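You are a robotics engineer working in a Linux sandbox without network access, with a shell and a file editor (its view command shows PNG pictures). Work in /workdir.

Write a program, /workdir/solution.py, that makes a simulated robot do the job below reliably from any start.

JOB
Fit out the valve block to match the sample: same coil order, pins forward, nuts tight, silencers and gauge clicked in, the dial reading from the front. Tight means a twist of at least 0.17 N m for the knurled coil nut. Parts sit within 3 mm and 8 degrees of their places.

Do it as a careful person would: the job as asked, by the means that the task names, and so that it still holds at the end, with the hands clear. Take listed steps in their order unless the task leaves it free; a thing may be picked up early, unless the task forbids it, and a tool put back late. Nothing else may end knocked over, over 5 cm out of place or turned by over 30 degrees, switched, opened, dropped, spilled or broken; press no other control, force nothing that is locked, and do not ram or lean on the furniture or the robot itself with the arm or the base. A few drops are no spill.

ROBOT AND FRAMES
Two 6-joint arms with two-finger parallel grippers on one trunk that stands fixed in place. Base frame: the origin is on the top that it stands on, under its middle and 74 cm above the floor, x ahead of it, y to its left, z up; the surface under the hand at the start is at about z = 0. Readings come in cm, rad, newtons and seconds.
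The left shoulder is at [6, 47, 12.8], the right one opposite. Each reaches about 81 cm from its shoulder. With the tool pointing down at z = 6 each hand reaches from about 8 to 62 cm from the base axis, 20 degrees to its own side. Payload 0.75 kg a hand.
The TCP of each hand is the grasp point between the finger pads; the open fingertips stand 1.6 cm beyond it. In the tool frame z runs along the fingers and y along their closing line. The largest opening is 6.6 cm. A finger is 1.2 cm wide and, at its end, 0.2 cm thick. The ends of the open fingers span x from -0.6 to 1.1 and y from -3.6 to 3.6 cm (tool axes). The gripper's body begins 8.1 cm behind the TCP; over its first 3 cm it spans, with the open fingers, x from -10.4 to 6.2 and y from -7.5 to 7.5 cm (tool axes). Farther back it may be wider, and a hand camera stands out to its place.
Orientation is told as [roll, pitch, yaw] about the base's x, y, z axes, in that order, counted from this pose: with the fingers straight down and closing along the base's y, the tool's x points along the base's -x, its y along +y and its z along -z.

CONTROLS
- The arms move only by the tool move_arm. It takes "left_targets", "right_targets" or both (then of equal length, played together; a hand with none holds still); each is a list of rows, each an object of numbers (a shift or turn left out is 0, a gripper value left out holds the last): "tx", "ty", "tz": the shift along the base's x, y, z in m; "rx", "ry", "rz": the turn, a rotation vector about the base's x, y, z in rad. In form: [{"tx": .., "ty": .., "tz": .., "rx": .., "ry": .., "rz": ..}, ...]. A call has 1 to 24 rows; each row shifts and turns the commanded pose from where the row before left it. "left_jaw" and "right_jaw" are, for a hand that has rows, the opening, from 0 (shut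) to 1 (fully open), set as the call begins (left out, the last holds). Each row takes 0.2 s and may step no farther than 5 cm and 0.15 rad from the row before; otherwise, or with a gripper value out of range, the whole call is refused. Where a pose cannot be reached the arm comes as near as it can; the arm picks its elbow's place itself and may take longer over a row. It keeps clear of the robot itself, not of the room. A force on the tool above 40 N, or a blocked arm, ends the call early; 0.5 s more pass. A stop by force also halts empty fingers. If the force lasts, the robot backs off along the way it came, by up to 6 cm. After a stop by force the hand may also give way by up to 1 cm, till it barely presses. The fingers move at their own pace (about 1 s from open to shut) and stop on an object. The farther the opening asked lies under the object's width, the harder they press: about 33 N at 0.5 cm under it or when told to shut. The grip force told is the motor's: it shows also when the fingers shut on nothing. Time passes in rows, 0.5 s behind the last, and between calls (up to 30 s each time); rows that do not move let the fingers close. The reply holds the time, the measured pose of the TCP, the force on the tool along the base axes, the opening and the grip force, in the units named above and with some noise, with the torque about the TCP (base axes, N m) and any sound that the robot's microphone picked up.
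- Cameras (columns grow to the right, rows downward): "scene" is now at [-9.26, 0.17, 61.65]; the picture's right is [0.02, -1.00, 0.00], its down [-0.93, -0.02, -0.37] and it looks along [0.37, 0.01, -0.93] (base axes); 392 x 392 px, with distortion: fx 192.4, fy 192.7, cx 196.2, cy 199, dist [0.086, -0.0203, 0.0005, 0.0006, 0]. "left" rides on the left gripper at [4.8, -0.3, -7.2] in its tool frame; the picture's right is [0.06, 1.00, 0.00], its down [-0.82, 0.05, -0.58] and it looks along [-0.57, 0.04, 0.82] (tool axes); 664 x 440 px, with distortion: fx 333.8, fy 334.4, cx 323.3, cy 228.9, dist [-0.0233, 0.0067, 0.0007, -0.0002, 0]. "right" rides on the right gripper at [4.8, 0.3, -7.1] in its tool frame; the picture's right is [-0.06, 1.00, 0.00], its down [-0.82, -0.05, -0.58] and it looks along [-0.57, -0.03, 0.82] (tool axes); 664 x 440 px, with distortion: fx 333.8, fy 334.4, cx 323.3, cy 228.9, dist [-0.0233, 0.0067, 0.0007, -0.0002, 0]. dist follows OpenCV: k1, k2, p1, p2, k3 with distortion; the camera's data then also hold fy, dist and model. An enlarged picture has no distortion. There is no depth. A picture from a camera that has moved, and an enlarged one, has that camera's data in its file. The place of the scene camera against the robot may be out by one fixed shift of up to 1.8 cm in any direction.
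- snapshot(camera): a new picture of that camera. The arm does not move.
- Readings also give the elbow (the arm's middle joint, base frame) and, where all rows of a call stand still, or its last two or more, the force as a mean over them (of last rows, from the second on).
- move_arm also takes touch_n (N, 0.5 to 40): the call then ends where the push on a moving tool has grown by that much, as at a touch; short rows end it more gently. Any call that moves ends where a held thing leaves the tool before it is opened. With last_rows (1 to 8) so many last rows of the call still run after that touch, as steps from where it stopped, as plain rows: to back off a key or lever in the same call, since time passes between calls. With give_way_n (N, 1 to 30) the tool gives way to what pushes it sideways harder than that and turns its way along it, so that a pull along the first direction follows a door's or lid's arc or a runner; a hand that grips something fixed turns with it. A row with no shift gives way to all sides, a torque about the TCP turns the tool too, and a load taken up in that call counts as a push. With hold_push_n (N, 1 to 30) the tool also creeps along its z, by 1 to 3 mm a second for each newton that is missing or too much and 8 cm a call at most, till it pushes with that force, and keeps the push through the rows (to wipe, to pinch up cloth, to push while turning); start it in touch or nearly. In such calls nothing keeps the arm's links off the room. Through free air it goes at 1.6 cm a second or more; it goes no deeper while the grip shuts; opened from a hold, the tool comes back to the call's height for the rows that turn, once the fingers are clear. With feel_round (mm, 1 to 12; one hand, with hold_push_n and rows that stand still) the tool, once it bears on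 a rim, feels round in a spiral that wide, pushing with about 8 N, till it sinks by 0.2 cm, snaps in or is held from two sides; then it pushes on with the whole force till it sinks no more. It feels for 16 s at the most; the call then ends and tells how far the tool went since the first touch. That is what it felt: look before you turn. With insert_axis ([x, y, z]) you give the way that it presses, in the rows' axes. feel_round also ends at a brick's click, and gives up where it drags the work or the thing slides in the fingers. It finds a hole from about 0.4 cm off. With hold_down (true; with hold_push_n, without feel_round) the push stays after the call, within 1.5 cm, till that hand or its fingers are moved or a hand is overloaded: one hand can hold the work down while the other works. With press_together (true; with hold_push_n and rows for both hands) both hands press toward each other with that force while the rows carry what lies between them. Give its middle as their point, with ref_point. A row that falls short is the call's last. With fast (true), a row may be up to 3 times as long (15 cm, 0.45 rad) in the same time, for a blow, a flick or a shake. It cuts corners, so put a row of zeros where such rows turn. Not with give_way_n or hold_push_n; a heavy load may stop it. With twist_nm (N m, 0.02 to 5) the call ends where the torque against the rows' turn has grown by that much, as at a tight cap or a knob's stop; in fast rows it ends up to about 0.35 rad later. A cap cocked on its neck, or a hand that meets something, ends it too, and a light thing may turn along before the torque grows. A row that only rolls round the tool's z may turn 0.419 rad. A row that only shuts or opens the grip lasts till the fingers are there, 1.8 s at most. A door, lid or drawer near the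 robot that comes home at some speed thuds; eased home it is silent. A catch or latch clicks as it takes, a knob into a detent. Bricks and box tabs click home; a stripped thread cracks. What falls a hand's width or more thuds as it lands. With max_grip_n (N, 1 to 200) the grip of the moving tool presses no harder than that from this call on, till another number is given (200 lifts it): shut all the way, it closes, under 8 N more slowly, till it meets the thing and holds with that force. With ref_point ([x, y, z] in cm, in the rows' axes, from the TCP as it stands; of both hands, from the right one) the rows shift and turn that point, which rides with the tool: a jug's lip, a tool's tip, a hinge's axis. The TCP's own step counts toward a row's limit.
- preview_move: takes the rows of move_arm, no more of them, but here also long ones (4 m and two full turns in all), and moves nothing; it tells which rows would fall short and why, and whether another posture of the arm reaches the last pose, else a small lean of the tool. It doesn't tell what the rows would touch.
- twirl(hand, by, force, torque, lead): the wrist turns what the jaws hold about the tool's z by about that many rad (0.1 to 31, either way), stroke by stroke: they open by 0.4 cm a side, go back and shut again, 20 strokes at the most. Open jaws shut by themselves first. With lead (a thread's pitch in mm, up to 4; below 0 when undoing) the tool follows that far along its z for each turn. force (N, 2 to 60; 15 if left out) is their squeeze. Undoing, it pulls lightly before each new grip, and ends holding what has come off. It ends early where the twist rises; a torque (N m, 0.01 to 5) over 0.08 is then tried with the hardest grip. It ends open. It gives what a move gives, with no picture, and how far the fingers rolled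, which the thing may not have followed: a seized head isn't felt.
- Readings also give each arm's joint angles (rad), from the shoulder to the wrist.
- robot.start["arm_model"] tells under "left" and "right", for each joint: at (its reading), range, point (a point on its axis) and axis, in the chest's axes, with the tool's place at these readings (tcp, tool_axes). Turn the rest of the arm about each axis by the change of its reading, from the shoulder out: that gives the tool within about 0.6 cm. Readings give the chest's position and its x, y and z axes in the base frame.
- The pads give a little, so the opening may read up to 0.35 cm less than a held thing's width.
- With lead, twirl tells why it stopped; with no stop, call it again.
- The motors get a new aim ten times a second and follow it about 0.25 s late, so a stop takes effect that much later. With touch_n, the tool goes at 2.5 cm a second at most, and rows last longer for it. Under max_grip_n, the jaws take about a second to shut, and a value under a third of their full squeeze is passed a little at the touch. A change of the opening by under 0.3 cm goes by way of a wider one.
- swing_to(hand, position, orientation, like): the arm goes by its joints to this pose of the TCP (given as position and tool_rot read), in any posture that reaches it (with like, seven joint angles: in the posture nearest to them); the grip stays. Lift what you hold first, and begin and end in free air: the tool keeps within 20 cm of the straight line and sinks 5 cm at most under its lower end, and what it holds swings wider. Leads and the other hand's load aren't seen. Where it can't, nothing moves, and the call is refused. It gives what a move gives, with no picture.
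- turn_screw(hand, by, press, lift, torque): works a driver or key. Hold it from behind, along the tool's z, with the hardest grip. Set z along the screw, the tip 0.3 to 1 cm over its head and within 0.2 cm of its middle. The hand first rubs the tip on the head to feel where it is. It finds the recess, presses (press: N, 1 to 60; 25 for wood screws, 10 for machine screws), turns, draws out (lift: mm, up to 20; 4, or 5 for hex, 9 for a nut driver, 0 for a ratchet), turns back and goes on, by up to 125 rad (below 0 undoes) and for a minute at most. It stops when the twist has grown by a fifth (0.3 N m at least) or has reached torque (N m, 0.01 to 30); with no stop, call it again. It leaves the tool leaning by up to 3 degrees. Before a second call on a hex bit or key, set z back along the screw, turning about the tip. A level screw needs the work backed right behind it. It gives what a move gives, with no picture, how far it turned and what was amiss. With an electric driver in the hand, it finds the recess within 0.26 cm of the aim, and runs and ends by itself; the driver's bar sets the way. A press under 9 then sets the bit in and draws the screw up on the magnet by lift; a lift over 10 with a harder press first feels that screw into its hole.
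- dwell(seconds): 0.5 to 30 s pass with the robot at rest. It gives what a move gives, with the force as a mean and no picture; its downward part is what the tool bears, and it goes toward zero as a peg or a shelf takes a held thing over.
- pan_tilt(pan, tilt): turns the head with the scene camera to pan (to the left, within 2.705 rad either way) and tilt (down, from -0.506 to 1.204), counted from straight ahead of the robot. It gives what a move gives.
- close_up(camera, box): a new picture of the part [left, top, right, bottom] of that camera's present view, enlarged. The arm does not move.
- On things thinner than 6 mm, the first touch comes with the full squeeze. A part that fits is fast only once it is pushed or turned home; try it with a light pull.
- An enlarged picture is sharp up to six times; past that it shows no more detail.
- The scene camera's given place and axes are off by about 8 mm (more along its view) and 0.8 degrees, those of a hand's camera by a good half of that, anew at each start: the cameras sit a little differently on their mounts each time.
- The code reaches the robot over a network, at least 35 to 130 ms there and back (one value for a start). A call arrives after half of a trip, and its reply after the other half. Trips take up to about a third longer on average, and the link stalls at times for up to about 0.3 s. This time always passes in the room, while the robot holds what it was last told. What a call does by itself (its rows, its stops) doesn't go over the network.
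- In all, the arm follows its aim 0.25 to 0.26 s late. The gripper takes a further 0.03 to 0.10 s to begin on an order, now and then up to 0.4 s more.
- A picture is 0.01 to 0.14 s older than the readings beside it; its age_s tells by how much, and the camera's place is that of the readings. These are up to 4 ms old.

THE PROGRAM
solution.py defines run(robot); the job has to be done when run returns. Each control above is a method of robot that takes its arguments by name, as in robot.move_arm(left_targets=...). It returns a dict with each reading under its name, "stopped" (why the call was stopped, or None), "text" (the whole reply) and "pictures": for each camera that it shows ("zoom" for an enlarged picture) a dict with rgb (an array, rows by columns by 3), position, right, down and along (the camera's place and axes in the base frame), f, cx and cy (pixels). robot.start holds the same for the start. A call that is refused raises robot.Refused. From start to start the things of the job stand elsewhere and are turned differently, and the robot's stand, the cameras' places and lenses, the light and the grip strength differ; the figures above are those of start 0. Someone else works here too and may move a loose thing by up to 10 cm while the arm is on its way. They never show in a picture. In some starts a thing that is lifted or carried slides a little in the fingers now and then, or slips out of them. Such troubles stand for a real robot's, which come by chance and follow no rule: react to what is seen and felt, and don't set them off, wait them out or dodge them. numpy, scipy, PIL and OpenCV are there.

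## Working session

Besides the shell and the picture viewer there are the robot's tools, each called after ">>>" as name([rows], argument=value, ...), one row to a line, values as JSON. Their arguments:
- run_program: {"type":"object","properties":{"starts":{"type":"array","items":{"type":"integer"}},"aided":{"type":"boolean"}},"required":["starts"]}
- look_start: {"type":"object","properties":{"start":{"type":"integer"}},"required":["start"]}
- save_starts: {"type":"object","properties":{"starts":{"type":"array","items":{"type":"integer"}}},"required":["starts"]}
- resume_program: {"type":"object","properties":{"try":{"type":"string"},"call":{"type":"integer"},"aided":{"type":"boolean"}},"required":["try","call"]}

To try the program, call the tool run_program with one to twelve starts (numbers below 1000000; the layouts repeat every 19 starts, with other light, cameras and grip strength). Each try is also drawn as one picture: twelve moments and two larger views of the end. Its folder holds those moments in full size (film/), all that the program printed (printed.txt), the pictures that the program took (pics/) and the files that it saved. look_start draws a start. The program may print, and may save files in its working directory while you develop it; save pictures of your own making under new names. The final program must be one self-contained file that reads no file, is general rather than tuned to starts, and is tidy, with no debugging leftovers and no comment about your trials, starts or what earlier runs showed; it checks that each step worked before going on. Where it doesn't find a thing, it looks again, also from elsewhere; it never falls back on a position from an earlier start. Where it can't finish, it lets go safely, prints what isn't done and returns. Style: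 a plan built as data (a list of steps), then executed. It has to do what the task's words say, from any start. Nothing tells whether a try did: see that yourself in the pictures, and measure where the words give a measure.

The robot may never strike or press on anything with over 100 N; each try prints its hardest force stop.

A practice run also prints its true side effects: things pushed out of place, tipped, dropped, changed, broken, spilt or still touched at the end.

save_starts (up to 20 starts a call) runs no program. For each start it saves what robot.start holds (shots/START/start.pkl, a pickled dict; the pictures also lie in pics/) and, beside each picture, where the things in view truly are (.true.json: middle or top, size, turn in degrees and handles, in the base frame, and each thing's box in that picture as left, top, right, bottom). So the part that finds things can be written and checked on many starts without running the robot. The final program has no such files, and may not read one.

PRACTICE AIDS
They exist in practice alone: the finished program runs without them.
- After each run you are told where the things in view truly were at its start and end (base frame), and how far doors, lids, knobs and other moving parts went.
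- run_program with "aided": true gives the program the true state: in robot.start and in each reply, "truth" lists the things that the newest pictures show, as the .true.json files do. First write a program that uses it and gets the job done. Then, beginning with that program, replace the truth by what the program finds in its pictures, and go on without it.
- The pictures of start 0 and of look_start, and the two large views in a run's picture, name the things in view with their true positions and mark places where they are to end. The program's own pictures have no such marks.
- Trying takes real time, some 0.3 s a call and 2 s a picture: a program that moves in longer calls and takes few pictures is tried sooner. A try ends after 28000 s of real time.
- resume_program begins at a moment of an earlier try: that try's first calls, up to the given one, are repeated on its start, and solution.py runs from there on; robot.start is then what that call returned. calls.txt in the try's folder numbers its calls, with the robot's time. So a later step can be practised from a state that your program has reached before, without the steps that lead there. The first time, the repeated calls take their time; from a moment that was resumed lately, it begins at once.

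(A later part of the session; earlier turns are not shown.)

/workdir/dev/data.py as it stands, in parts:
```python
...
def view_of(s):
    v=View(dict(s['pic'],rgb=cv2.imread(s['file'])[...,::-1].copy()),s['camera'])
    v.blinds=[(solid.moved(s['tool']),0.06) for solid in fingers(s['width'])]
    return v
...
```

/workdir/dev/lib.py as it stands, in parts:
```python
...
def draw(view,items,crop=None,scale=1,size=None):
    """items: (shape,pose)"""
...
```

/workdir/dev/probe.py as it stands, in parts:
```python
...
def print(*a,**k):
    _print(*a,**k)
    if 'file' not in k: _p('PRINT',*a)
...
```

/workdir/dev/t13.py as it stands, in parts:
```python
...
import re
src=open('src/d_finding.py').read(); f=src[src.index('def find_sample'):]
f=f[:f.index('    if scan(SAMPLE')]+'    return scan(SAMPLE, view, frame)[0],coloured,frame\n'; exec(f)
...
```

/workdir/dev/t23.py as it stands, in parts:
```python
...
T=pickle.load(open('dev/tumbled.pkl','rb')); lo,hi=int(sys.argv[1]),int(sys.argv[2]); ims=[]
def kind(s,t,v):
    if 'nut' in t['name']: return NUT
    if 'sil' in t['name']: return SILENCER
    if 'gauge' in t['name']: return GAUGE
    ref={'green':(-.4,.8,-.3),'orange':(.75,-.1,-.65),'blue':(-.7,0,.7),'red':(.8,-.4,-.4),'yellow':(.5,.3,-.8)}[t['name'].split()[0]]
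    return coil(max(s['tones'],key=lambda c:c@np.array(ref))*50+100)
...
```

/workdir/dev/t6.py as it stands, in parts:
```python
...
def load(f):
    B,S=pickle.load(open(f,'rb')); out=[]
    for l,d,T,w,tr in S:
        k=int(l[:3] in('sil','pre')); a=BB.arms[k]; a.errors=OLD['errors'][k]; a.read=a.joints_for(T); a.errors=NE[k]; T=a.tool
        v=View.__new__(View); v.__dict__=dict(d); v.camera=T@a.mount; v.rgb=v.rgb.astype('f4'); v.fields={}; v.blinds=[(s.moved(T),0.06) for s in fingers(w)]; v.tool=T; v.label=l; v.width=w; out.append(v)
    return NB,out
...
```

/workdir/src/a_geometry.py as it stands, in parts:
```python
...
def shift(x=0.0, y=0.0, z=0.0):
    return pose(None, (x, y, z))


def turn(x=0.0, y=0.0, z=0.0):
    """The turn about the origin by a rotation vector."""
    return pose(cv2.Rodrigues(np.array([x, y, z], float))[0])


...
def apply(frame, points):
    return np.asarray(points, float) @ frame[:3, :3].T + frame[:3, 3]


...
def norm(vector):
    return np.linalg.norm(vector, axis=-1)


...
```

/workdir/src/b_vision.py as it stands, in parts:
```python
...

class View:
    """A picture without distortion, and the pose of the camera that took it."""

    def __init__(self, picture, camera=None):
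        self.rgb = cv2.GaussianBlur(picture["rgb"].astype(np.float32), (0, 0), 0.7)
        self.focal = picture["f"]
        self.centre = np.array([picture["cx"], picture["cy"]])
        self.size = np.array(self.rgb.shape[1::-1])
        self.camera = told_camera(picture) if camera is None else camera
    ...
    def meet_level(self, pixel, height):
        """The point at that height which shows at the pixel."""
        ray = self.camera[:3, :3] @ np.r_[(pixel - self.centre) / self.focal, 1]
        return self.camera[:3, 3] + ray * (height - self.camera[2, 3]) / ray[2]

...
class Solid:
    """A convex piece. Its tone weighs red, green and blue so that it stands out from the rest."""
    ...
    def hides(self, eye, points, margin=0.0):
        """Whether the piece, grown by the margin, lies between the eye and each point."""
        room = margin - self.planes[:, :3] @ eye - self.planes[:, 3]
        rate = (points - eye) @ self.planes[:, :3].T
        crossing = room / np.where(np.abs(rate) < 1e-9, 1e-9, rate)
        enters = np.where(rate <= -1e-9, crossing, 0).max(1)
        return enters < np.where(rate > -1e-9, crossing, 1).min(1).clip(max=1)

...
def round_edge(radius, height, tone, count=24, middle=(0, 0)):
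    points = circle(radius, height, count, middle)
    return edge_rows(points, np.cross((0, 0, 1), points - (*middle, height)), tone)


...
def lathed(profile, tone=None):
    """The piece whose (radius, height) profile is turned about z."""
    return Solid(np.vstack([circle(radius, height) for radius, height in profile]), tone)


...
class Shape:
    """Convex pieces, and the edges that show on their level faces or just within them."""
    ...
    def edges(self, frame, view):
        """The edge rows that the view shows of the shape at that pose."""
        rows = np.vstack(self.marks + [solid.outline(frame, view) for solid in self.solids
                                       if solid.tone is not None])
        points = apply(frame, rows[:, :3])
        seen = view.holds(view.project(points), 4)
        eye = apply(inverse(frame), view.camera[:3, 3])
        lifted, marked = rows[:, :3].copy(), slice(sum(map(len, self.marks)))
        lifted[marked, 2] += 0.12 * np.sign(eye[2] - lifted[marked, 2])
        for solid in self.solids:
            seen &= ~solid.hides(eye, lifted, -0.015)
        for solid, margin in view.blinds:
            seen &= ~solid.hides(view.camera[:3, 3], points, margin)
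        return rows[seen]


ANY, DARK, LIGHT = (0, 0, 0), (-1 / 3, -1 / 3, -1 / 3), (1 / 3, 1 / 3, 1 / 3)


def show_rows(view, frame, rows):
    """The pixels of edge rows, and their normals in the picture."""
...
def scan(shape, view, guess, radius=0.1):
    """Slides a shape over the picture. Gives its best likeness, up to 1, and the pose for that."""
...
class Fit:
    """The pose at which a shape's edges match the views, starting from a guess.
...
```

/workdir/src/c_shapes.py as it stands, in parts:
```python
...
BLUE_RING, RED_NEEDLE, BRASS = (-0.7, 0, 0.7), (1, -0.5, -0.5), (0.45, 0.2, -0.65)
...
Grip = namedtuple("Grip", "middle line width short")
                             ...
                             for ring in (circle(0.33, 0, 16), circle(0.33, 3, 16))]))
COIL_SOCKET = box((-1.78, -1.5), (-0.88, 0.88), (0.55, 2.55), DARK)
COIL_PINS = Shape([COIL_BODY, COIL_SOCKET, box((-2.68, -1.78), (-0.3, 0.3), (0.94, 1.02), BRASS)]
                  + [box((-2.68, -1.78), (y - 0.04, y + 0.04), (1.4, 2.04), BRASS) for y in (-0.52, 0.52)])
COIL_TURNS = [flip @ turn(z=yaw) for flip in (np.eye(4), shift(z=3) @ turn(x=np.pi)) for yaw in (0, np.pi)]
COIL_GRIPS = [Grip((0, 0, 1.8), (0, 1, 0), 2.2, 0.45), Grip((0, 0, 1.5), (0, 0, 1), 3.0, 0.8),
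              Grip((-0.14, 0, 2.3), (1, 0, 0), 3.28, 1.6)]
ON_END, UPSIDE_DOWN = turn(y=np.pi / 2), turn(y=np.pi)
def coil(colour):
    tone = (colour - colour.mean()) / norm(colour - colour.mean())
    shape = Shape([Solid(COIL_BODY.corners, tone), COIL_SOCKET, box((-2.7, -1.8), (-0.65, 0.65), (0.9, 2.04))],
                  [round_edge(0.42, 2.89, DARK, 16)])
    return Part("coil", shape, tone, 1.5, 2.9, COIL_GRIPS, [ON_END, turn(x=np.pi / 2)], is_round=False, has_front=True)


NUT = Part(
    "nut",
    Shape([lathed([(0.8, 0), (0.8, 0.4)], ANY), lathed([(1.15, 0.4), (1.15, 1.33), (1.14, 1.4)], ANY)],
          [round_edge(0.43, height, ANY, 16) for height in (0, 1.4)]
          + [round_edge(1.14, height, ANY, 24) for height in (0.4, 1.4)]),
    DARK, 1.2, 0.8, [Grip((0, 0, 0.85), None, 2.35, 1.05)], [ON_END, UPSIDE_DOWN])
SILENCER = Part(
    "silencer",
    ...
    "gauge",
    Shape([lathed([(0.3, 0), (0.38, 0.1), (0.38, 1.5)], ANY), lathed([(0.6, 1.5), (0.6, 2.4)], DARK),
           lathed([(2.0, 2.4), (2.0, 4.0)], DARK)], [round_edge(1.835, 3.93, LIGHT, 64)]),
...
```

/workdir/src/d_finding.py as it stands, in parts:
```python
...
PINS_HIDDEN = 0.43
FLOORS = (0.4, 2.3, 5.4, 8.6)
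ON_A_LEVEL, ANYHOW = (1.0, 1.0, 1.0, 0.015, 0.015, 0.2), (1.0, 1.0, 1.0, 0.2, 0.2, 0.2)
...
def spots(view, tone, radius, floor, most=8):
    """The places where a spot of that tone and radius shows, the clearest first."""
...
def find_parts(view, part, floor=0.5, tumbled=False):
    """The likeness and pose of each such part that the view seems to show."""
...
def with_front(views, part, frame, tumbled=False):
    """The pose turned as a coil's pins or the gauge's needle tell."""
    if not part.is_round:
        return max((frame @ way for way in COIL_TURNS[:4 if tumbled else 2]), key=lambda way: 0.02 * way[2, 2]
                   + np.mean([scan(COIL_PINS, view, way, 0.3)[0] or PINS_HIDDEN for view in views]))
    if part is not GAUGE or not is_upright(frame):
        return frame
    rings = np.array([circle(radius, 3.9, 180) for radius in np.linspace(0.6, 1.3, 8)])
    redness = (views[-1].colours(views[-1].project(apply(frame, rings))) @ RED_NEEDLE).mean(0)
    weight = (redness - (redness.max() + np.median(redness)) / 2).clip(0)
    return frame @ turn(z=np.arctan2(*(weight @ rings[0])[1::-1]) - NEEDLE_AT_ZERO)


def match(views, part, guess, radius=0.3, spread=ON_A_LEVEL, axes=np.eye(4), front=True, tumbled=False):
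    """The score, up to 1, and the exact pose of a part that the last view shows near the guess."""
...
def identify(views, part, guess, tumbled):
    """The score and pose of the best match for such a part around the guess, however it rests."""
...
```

View /workdir/v/t23_0.png

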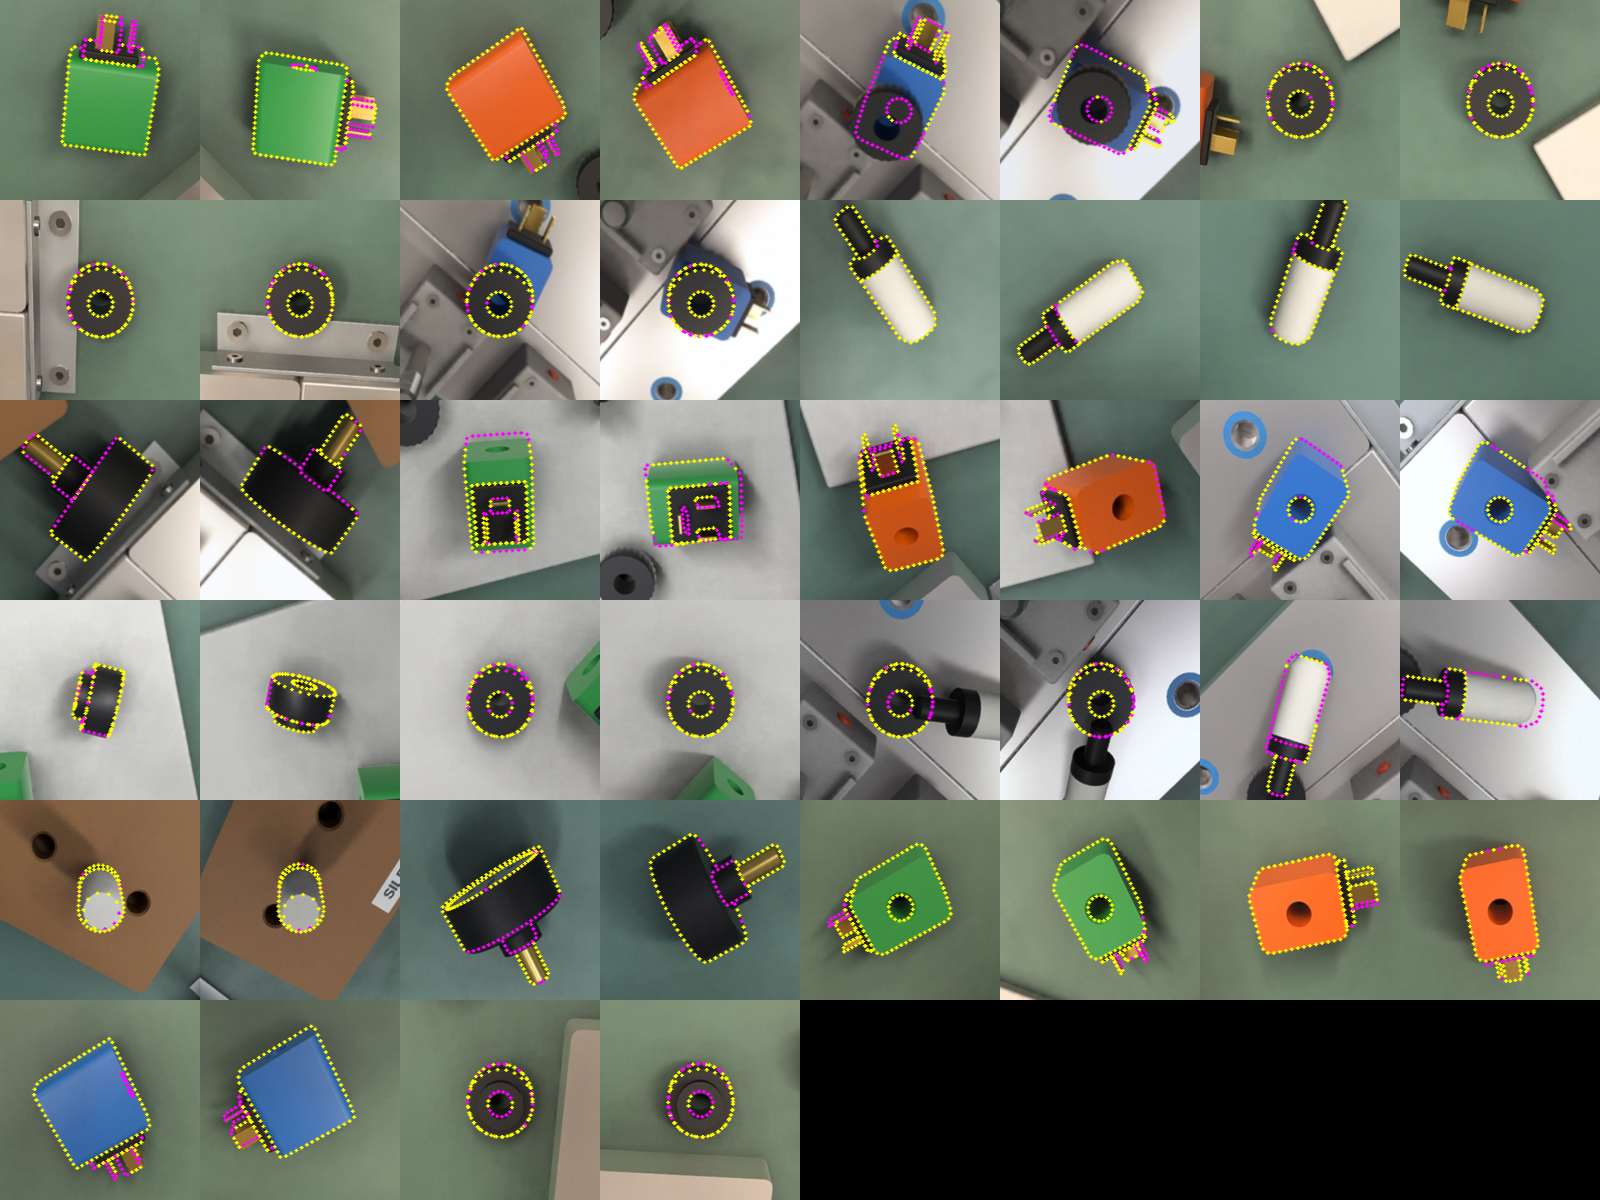

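View /workdir/v/t23_44.png

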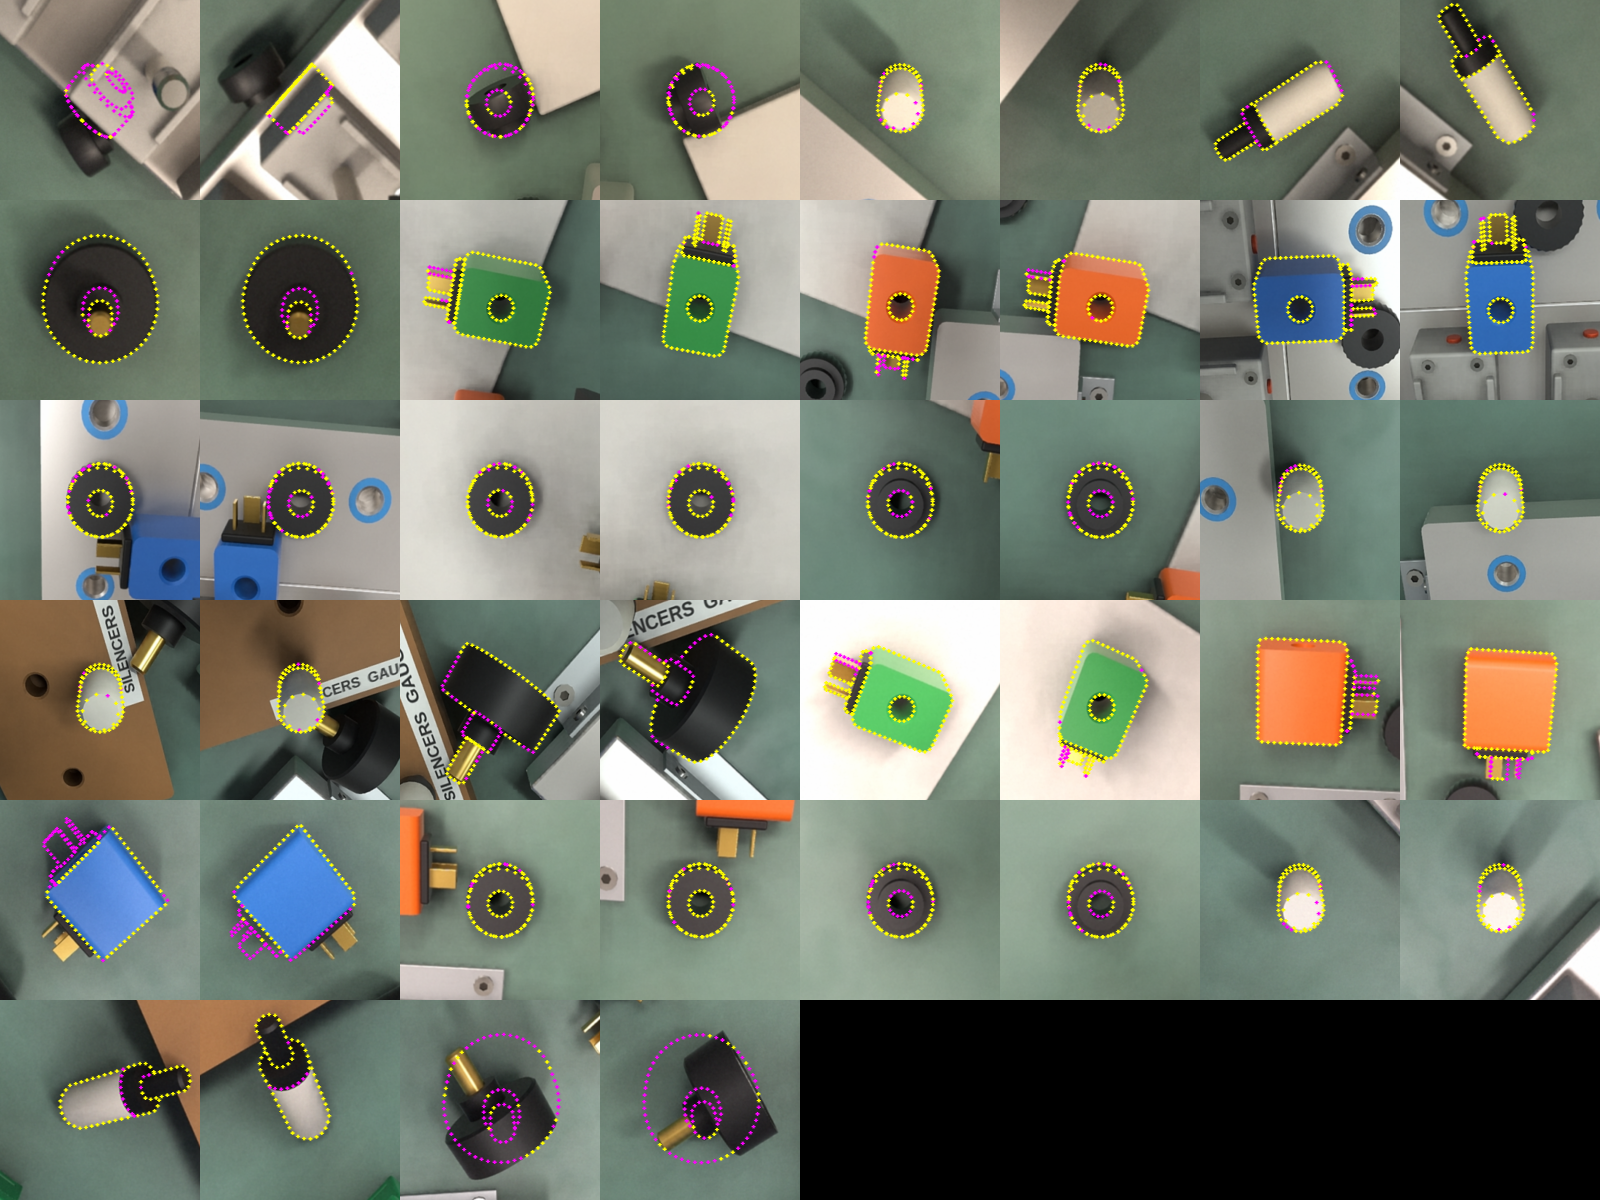

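```bash
cd /workdir && cat > dev/t24.py <<'E'
import sys,pickle,time; sys.path.insert(0,'dev')
from data import *
exec(open('dev/t23.py').read().split('for i in range(lo')[0].split('ims=[]')[1]); T=pickle.load(open('dev/tumbled.pkl','rb')); ims=[]
for i in map(int,sys.argv[1:]):
    (s,t),(s2,t2)=T[i],T[i+1]; vs=[view_of(s),view_of(s2)]; part=kind(s,t,vs[0])
    b=identify(vs,part,shift(*t['centre'][:2],0.5),True)
    for v in vs: ims.append(draw(v,[(COIL_PINS if not part.is_round else part.shape,b[1])],crop=(apply(b[1],(-2,0,1.5) if not part.is_round else (0,0,1.5)),1.8),size=400))
cv2.imwrite('v/t24.png',np.vstack([np.hstack((ims+[np.zeros_like(ims[0])]*8)[k:k+4]) for k in range(0,len(ims),4)]))
E
python dev/t24.py 0 74 18 34 2 40
```

```text
(no output)
```

View /workdir/v/t24.png

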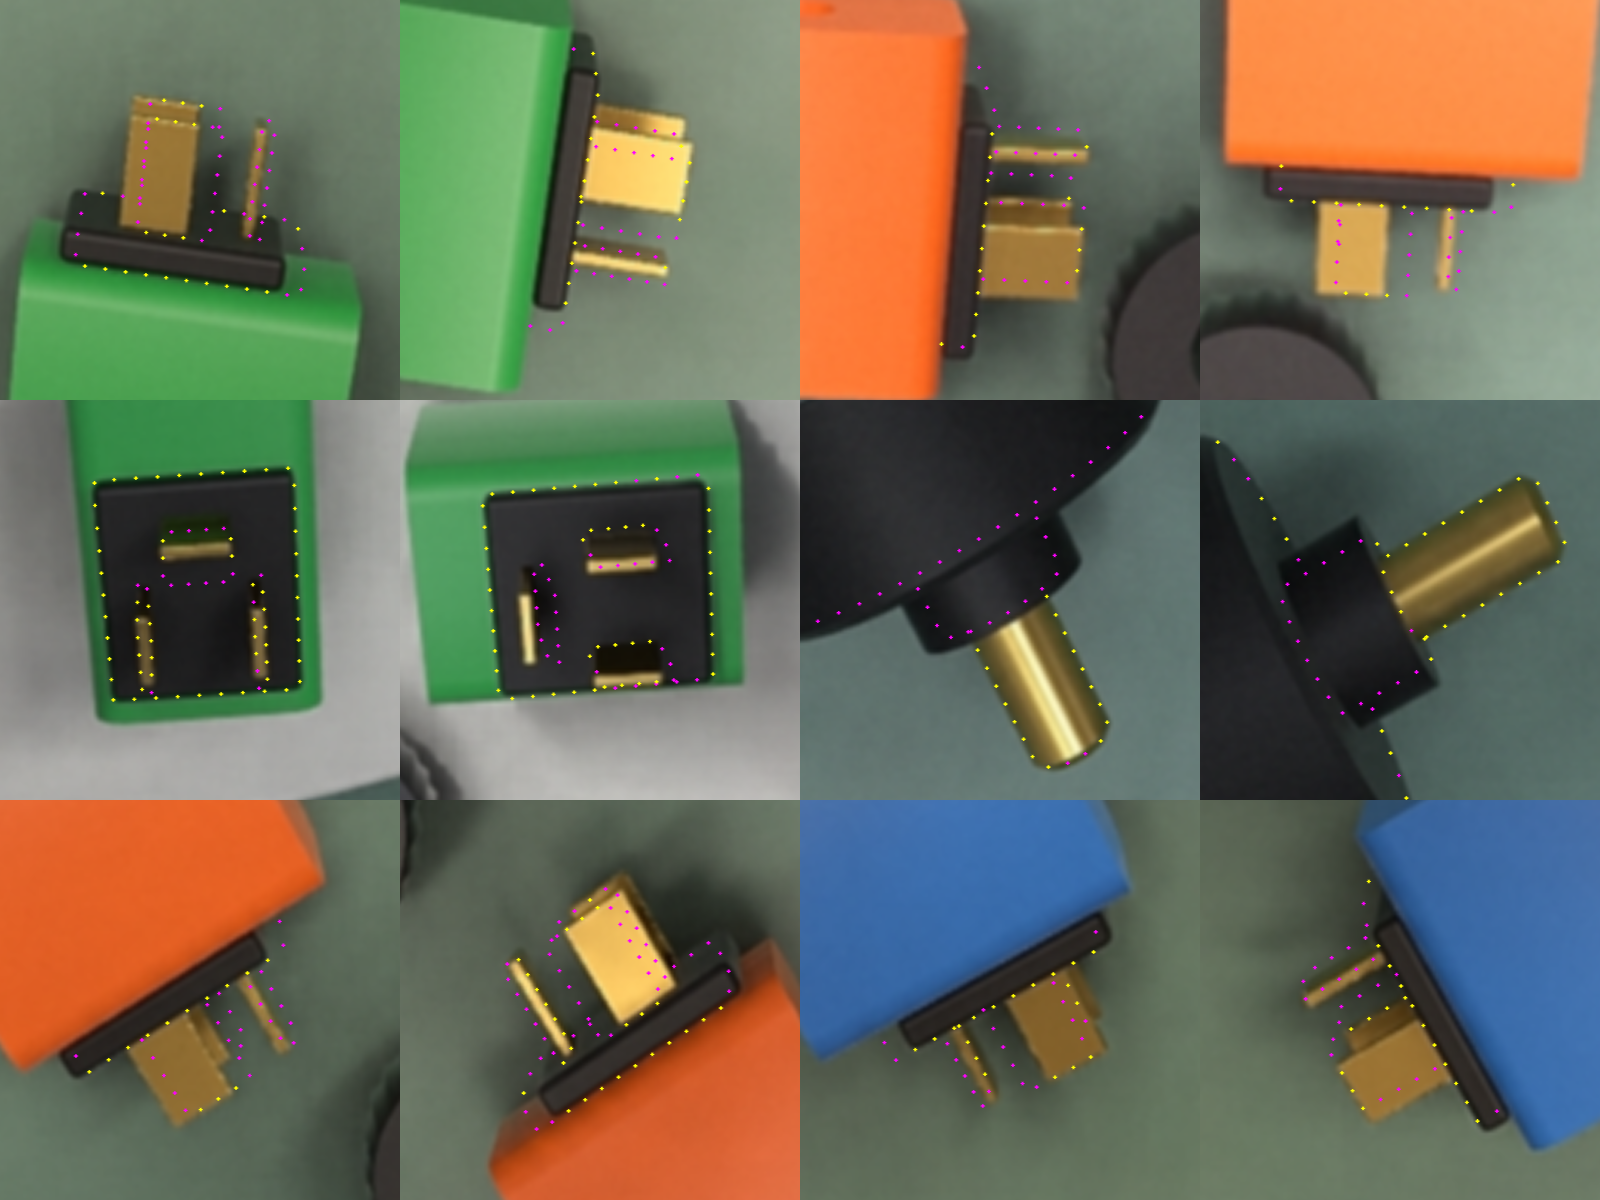

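```bash
cd /workdir && python - <<'E'
p='src/c_shapes.py'; s=open(p).read()
s=s.replace("(-0.88, 0.88), (0.55, 2.55), DARK)","(-0.88, 0.88), (0.7, 2.7), DARK)").replace("(-0.3, 0.3), (0.94, 1.02), BRASS)","(-0.3, 0.3), (1.06, 1.14), BRASS)").replace("(1.4, 2.04), BRASS)","(1.6, 2.2), BRASS)").replace("(-0.65, 0.65), (0.9, 2.04))","(-0.6, 0.6), (1.05, 2.2))").replace("Grip((-0.14, 0, 2.3)","Grip((-0.14, 0, 2.46)").replace("lathed([(0.6, 1.5), (0.6, 2.4)], DARK)","lathed([(0.75, 1.5), (0.75, 2.4)], DARK)")
s=s.replace('''COIL_TURNS = [flip @ turn(z=yaw) for flip in (np.eye(4), shift(z=3) @ turn(x=np.pi)) for yaw in (0, np.pi)]
''','''COIL_TWINS = [shift(z=1.5) @ turn(y=quarters * np.pi / 2) @ turn(z=yaw) @ shift(z=-1.5)
              for quarters in range(4) for yaw in (0, np.pi)]
''')
open(p,'w').write(s)
p='src/b_vision.py'; s=open(p).read()
s=s.replace('''        for solid in self.solids:
            seen &= ~solid.hides(eye, lifted, -0.015)
''','''        dark = (rows[:, 6:] == DARK).all(1)
        for solid in self.solids:
            seen &= ~solid.hides(eye, lifted, -0.015)
            if solid.tone is DARK:
                seen[dark] &= ~solid.hides(eye, 2 * rows[dark, :3] - eye, -0.05)
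''')
s=s.replace('''ANY, DARK, LIGHT = (0, 0, 0), (-1 / 3, -1 / 3, -1 / 3), (1 / 3, 1 / 3, 1 / 3)


''','').replace('''class View:''','''ANY, DARK, LIGHT = (0, 0, 0), (-1 / 3, -1 / 3, -1 / 3), (1 / 3, 1 / 3, 1 / 3)


class View:''')
open(p,'w').write(s)
p='src/d_finding.py'; s=open(p).read()
s=s.replace('''        return max((frame @ way for way in COIL_TURNS[:4 if tumbled else 2]), key=lambda way: 0.02 * way[2, 2]
                   + np.mean([scan(COIL_PINS, view, way, 0.3)[0] or PINS_HIDDEN for view in views]))
''','''        twins = [frame @ twin for twin in COIL_TWINS[:None if tumbled else 2]]
        return max((twin for twin in twins if twin[2, 0] < 0.9), default=frame,
                   key=lambda twin: np.mean([scan(COIL_PINS, view, twin, 0.15)[0] or PINS_HIDDEN for view in views]))
''')
open(p,'w').write(s)
E
cat > dev/t25.py <<'E'
import sys,pickle,time; sys.path.insert(0,'dev')
from data import *
exec(open('dev/t23.py').read().split('for i in range(lo')[0].split('ims=[]')[1]); T=pickle.load(open('dev/tumbled.pkl','rb')); ims=[]
FACE=Shape(NUT.shape.solids and [Solid(s.corners) for s in NUT.shape.solids],[round_edge(0.43,h,ANY,24) for h in (0,1.4)]+[round_edge(0.8,0,ANY,24)])
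for i in range(0,88,2):
    (s,t),(s2,t2)=T[i],T[i+1]
    if 'coil' in t['name'] and 'nut' not in t['name']:
        vs=[view_of(s),view_of(s2)]; part=kind(s,t,vs[0]); b=identify(vs,part,shift(*t['centre'][:2],0.5),True)
        print(i,t.get('tilt',0),'%.2f'%b[0],b[1][2,:3].round(2),[' '.join('%.2f'%scan(COIL_PINS,v,b[1]@w,0.15)[0] for v in vs) for w in COIL_TWINS])
    if 'nut' not in t['name'] or t.get('tilt',0)==90: continue
    vs=[view_of(s),view_of(s2)]; b=identify(vs,NUT,shift(*t['centre'][:2],0.5),True); f=b[1] if b[1][2,2]>0 else b[1]@shift(z=1.8)@turn(x=np.pi)
    out=[]
    for g in (f,f@shift(z=1.8)@turn(x=np.pi)):
        fit=Fit(NUT.shape,vs,g,ON_A_LEVEL,0.1); out.append('%.2f/%.2f face %.2f'%(fit.support,np.mean([scan(NUT.shape,v,fit.pose)[0] for v in vs]),Fit(FACE,vs,fit.pose,[1e-3]*6,0.03).support))
    print(i,'NUT',t.get('tilt',0),out)
E
python dev/t25.py
```

```text
0 90 0.86 [0. 1. 0.] ['0.68 0.76', '0.19 0.26', '0.16 0.17', '0.19 0.16', '0.17 0.18', '0.35 0.31', '0.19 0.15', '0.16 0.20']
2 90 0.81 [ 0.01 -1.   -0.  ] ['0.75 0.71', '0.19 0.04', '0.07 0.26', '0.23 0.02', '0.20 0.08', '0.38 0.39', '0.23 0.08', '0.11 0.25']
4 0 0.17 [ 0.07 -0.12  0.99] ['0.04 0.34', '-0.05 0.14', '0.07 0.17', '0.00 0.00', '-0.06 0.12', '0.07 0.21', '0.00 0.00', '0.07 0.24']
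6 NUT 0 ['0.83/0.75 face 0.96', '0.55/0.59 face 0.12']
8 NUT 0 ['0.85/0.74 face 1.00', '0.53/0.57 face 0.15']
10 NUT 0 ['0.82/0.73 face 1.00', '0.51/0.56 face 0.11']
18 90 0.89 [-1.    0.   -0.01] ['0.72 0.71', '0.00 0.00', '0.26 0.21', '0.12 0.26', '0.00 0.00', '0.20 0.22', '0.11 0.25', '0.28 0.21']
20 153 0.95 [-0.43 -0.   -0.9 ] ['0.71 0.80', '0.00 0.00', '0.00 0.00', '0.04 -0.02', '0.00 0.13', '0.33 0.49', '0.07 0.08', '0.00 0.00']
22 0 0.85 [0.01 0.01 1.  ] ['0.59 0.64', '0.04 0.12', '0.04 0.12', '0.00 0.00', '0.01 0.09', '0.19 0.34', '0.00 0.00', '0.10 0.03']
26 NUT 0 ['0.78/0.76 face 0.77', '0.55/0.58 face 0.15']
28 NUT 0 ['0.76/0.60 face 0.90', '0.52/0.48 face 0.17']
36 0 0.91 [0.01 0.   1.  ] ['0.66 0.63', '0.18 0.14', '0.09 0.07', '0.00 0.00', '0.18 0.13', '0.44 0.32', '0.00 0.00', '0.09 0.02']
38 180 0.94 [ 0.01  0.   -1.  ] ['0.80 0.55', '0.08 0.11', '0.00 0.00', '0.03 -0.07', '0.09 0.13', '0.63 0.40', '0.02 -0.10', '0.00 0.00']
40 90 0.84 [-0.  1. -0.] ['0.75 0.74', '0.25 0.29', '0.25 0.11', '0.11 0.23', '0.23 0.24', '0.41 0.37', '0.13 0.23', '0.26 0.11']
42 NUT 180 ['0.72/0.69 face 0.25', '0.86/0.64 face 0.90']
54 0 0.89 [0. 0. 1.] ['0.70 0.63', '0.17 0.13', '0.15 0.17', '0.00 0.00', '0.15 0.12', '0.56 0.54', '0.00 0.00', '0.17 0.12']
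56 0 0.93 [0.   0.01 1.  ] ['0.58 0.59', '0.13 0.14', '0.13 0.14', '0.00 0.00', '0.16 0.22', '0.41 0.54', '0.00 0.00', '0.03 0.15']
58 0 0.91 [ 0.   -0.01  1.  ] ['0.61 0.73', '0.21 0.17', '0.18 0.25', '0.00 0.00', '0.19 0.22', '0.31 0.59', '0.00 0.00', '0.19 0.10']
60 NUT 0 ['0.75/0.72 face 0.77', '0.52/0.57 face 0.09']
62 NUT 0 ['0.85/0.80 face 0.77', '0.52/0.64 face 0.09']
64 NUT 180 ['0.79/0.70 face 0.31', '0.81/0.62 face 0.86']
72 0 0.92 [0. 0. 1.] ['0.74 0.70', '0.34 0.06', '0.27 0.27', '0.00 0.00', '0.36 0.05', '0.57 0.43', '0.00 0.00', '0.14 0.16']
74 90 0.94 [ 0.01 -1.   -0.02] ['0.76 0.73', '0.09 0.15', '0.11 0.19', '0.15 0.15', '0.13 0.14', '0.34 0.43', '0.12 0.13', '0.14 0.21']
76 90 0.84 [0.01 1.   0.  ] ['0.75 0.78', '0.28 0.26', '0.09 0.21', '0.29 0.19', '0.27 0.24', '0.35 0.43', '0.28 0.16', '0.06 0.24']
78 NUT 0 ['0.85/0.71 face 1.00', '0.59/0.54 face 0.12']
80 NUT 180 ['0.75/0.74 face 0.27', '0.81/0.67 face 0.83']
```

```bash
cd /workdir && python - <<'E'
p='src/c_shapes.py'; s=open(p).read()
s=s.replace('''2.35, 1.05)], [ON_END, UPSIDE_DOWN])
''','''2.35, 1.05)], [ON_END])
NUT_FACES = Shape([Solid(solid.corners) for solid in NUT.shape.solids],
                  [round_edge(0.43, 1.4, ANY), round_edge(0.43, 0, ANY), round_edge(0.8, 0, ANY)])
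NUT_TWIN = shift(z=1.8) @ UPSIDE_DOWN
''')
open(p,'w').write(s)
p='src/d_finding.py'; s=open(p).read()
s=s.replace('''    """The pose turned as a coil's pins or the gauge's needle tell."""
''','''    """The pose turned as a coil's pins, a nut's collar or the gauge's needle tell."""
    if part is NUT and tumbled and abs(frame[2, 2]) > 0.7:
        return max(frame, frame @ NUT_TWIN, key=lambda twin: Fit(NUT_FACES, views, twin, [0.01] * 6, 0.03).support)
''')
open(p,'w').write(s)
E
cat > dev/t26.py <<'E'
import sys,pickle,time; sys.path.insert(0,'dev')
from data import *
exec(open('dev/t23.py').read().split('for i in range(lo')[0].split('ims=[]')[1]); T=pickle.load(open('dev/tumbled.pkl','rb')); ims=[]
for i in map(int,sys.argv[1:]):
    (s,t),(s2,t2)=T[i],T[i+1]; vs=[view_of(s),view_of(s2)]; part=kind(s,t,vs[0]); v=vs[1]; c=np.array(t['centre'])
    print(i,t,[ (v.meet_level(p,c[2])-c)[:2].round(1) for p in spots(v,DARK,part.spot,0.4)])
    found=[(fl,e) for fl in FLOORS for e in find_parts(v,part,fl,True) if norm((apply(e[1],part.middle)-c)[:2])<3.5]
    for fl,e in sorted(found,key=lambda e:-e[1][0])[:12]:
        m=match(vs,part,e[1],0.3,ANYHOW,tumbled=True); print('  ',fl,'%.2f'%e[0],e[1][2,:3].round(1),(apply(e[1],part.middle)-c).round(1),'-> %.2f'%m[0],m[1][2,:3].round(2),(apply(m[1],part.middle)-c).round(1))
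E
python dev/t26.py 44 46 86 30
```

```text
44 {'name': 'knurled coil nut', 'centre': [37.2, -2.7, 1.2], 'size': [2.4, 2.4, 1.4], 'yaw': -106.0, 'tilt': 90, 'foot_top_z': [-0.3, 2.6]} [array([-12.8,  -1.2]), array([ 1.5, 11.4]), array([-9.7,  0. ]), array([-6.1,  4.7]), array([-0.3, -1.3]), array([-7.5, -6.5]), array([-0.5, -7.8]), array([-6.6,  1.2])]
   8.6 0.53 [-1.  0.  0.] [ 1.4 -2.2  8.5] -> 0.22 [-0.99 -0.    0.1 ] [ 1.2 -1.9  7.6]
   2.3 0.49 [0. 0. 1.] [ 0.2 -1.   2. ] -> 0.25 [ 0.28 -0.12  0.95] [ 0.2 -1.1  2.7]
   5.4 0.46 [0. 0. 1.] [ 0.8 -1.5  5. ] -> 0.24 [-0.13  0.03 -0.99] [ 0.8 -1.3  4.6]
   5.4 0.46 [-1.  0.  0.] [ 0.9 -1.5  5.3] -> 0.27 [-1.   -0.    0.09] [ 0.9 -1.4  5.1]
   0.4 0.45 [0. 0. 1.] [-0.  -0.1  0. ] -> 0.36 [-0.12 -0.31  0.94] [-0.2  0.  -0.8]
   5.4 0.45 [-1.  0.  0.] [-1.7  2.5  5.3] -> 0.21 [-0.97 -0.    0.24] [-1.4  1.8  6.4]
   2.3 0.42 [-1.  0.  0.] [-1.4 -1.3  2.2] -> 0.41 [-0.97  0.   -0.23] [-1.7 -0.8  1.1]
   8.6 0.42 [0. 0. 1.] [ 1.  -2.   8.2] -> 0.21 [-0.16 -0.07  0.98] [ 0.9 -1.9  7.9]
   0.4 0.40 [-1.  0.  0.] [-1.9 -1.3  0.3] -> 0.45 [-0.97 -0.   -0.23] [-1.7 -0.8  1.1]
   8.6 0.19 [-1.  0.  0.] [-0.6  1.   8.5] -> 0.14 [-1.    0.    0.01] [-1.   0.9  8.1]
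46 {'name': 'knurled coil nut', 'centre': [21.2, 8.7, 1.2], 'size': [2.4, 2.4, 1.4], 'yaw': 26.0, 'tilt': 90, 'foot_top_z': [-0.3, 2.7]} [array([7.1, 5.9]), array([ 7.9, -6.2]), array([-0. , -0.1]), array([ 1.1, -4.9]), array([7.4, 1.8]), array([-1.4,  3.1]), array([  2.6, -10. ])]
   2.3 0.47 [0. 0. 1.] [-0.9  0.1  2. ] -> 0.39 [0.24 0.05 0.97] [-0.4  0.2  0.2]
   0.4 0.44 [0. 0. 1.] [-0.4  0.1  0. ] -> 0.42 [0.08 0.02 1.  ] [-0.4  0.2 -0. ]
   8.6 0.40 [-1.  0.  0.] [-1.1 -1.1  8.5] -> 0.18 [-1.    0.    0.01] [-1.9 -1.2 10.2]
   5.4 0.38 [0. 0. 1.] [-1.7 -0.   5. ] -> 0.16 [-0.16  0.16  0.97] [-1.9 -0.1  5.3]
   5.4 0.37 [-1.  0.  0.] [-1.7 -0.3  5.3] -> 0.24 [-1.    0.   -0.05] [-1.7 -0.3  5.5]
   8.6 0.37 [-1.  0.  0.] [-1.1 -2.9  8.5] -> 0.21 [-1.    0.   -0.05] [-1.  -2.9  8.5]
   0.4 0.36 [-1.  0.  0.] [-0.5  0.2  0.3] -> 0.68 [-1.  0.  0.] [-0.3  0.1 -0. ]
   2.3 0.36 [-1.  0.  0.] [-1.1 -0.1  2.2] -> 0.45 [-1.   -0.   -0.04] [-0.6  0.   1.1]
   8.6 0.35 [0. 0. 1.] [-2.6 -0.3  8.2] -> 0.16 [-0.31  0.18  0.93] [-2.8 -0.2  8.3]
   2.3 0.24 [-1.  0.  0.] [-1.5  1.5  2.2] -> 0.14 [-0.83 -0.    0.55] [-1.7  1.4  2. ]
   8.6 0.24 [-1.  0.  0.] [ 1.2 -0.5  8.5] -> 0.26 [-0.97  0.   -0.24] [ 1.1 -0.5  8.1]
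   5.4 0.22 [-1.  0.  0.] [-2.   1.1  5.3] -> 0.21 [-1.   -0.   -0.06] [-1.9  0.8  4.2]
86 {'name': 'pressure gauge', 'centre': [12.4, -18.3, 2.0], 'size': [4.0, 4.0, 4.0], 'yaw': 29.0, 'tilt': 90, 'foot_top_z': [-0.1, 4.1]} [array([6.9, 8.5]), array([-1.5,  4.9]), array([ 7.1, -8.4]), array([-1. ,  0.3]), array([-3.5,  8.5]), array([-4.2, -2.3]), array([6.8, 4.6]), array([-5.3, -5.1])]
   2.3 0.41 [-0.  0. -1.] [-0.4 -0.1  1.1] -> 0.26 [-0.11  0.01 -0.99] [0.1 0.1 0. ]
   0.4 0.40 [-1.  0.  0.] [-0.5  0.9  0.4] -> 0.35 [-1.    0.   -0.03] [-0.4  1.  -0.2]
   0.4 0.38 [-0.  0. -1.] [-0.4  1.1 -0.8] -> 0.32 [-0.12 -0.08 -0.99] [-0.4  1.2 -0.7]
   8.6 0.37 [-1.  0.  0.] [-2.   1.7  8.6] -> 0.12 [-0.98  0.   -0.21] [-2.4  1.7  9. ]
   2.3 0.36 [-1.  0.  0.] [-0.5  0.3  2.3] -> 0.12 [-1.    0.    0.08] [-0.5  0.2  3. ]
   8.6 0.36 [-0.  0. -1.] [-2.2  1.7  7.4] -> 0.21 [-0.11  0.02 -0.99] [-2.2  1.7  7.2]
   5.4 0.35 [-0.  0. -1.] [-1.2 -0.4  4.2] -> 0.18 [-0.07 -0.03 -1.  ] [-1.2 -0.4  4. ]
   8.6 0.33 [-0.  0. -1.] [-2.3  1.6  7.4] -> 0.22 [-0.01 -0.   -1.  ] [-2.5  1.6  7.4]
   5.4 0.33 [-1.  0.  0.] [-1.7 -0.1  5.4] -> 0.12 [-0.99  0.    0.16] [-1.7 -0.1  5.8]
   5.4 0.32 [-1.  0.  0.] [-1.4  2.9  5.4] -> 0.09 [-0.96  0.    0.28] [-1.6  3.2  6.7]
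   8.6 0.29 [-0.8  0.   0.6] [-2.   1.5  8.7] -> 0.12 [-0.78  0.02  0.63] [-1.8  1.5  9.2]
   8.6 0.27 [-1.  0.  0.] [-2.6 -0.1  8.6] -> 0.12 [-1.   -0.   -0.06] [-2.6 -0.1  8.7]
30 {'name': 'silencer', 'centre': [27.8, 0.3, 3.7], 'size': [1.6, 1.6, 4.9], 'yaw': -154.0, 'tilt': 108, 'foot_top_z': [2.0, 5.4]} [array([-1.3,  7.2]), array([ 0.2, -0.8]), array([1.3, 5.8]), array([-3.7,  4.8]), array([-3.7,  2.4]), array([-3.7,  1.2]), array([ 1., -2.]), array([3.2, 1.6])]
   0.4 0.52 [-1.  0.  0.] [-0.1  0.8 -2.5] -> 0.43 [-0.99 -0.    0.12] [-0.2  0.8 -1.6]
   2.3 0.49 [-1.  0.  0.] [-0.6  0.6 -0.6] -> 0.47 [-1.    0.    0.08] [-0.6  0.6  0.5]
   8.6 0.45 [-1.  0.  0.] [-0.5 -2.2  5.7] -> 0.22 [-1.   -0.    0.09] [-0.5 -2.3  5.8]
   8.6 0.45 [0. 0. 1.] [ 1.3 -0.6  8.4] -> 0.36 [0.02 0.03 1.  ] [ 1.  -0.6  8.6]
   5.4 0.43 [-1.  0.  0.] [-1.3  0.6  2.5] -> 0.77 [-0.94  0.   -0.34] [-0.6  0.7 -0.4]
   8.6 0.43 [-1.  0.  0.] [0.2 2.2 5.7] -> 0.24 [-1.    0.   -0.06] [0.6 2.5 4.6]
   5.4 0.41 [-1.  0.  0.] [ 1.4 -1.7  2.5] -> 0.26 [-1.    0.    0.09] [ 1.1 -1.6  3.2]
   8.6 0.41 [-1.  0.  0.] [2.  0.9 5.7] -> 0.25 [-1.   -0.   -0.08] [2.1 0.7 5.6]
   8.6 0.39 [0. 0. 1.] [-1.   0.1  8.4] -> 0.30 [0.06 0.02 1.  ] [-0.9  0.1  8.2]
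   5.4 0.37 [-0.  0. -1.] [ 2.2 -1.4  3.1] -> 0.21 [-0.11  0.02 -0.99] [ 1.9 -1.6  4.2]
   5.4 0.36 [-0.  0. -1.] [-0.8 -1.7  3.1] -> 0.27 [-0.11  0.12 -0.99] [-0.8 -1.8  4.9]
   8.6 0.36 [-0.  0. -1.] [ 0.5 -1.4  6.3] -> 0.24 [-0.09  0.05 -1.  ] [ 0.7 -1.3  6.2]
```

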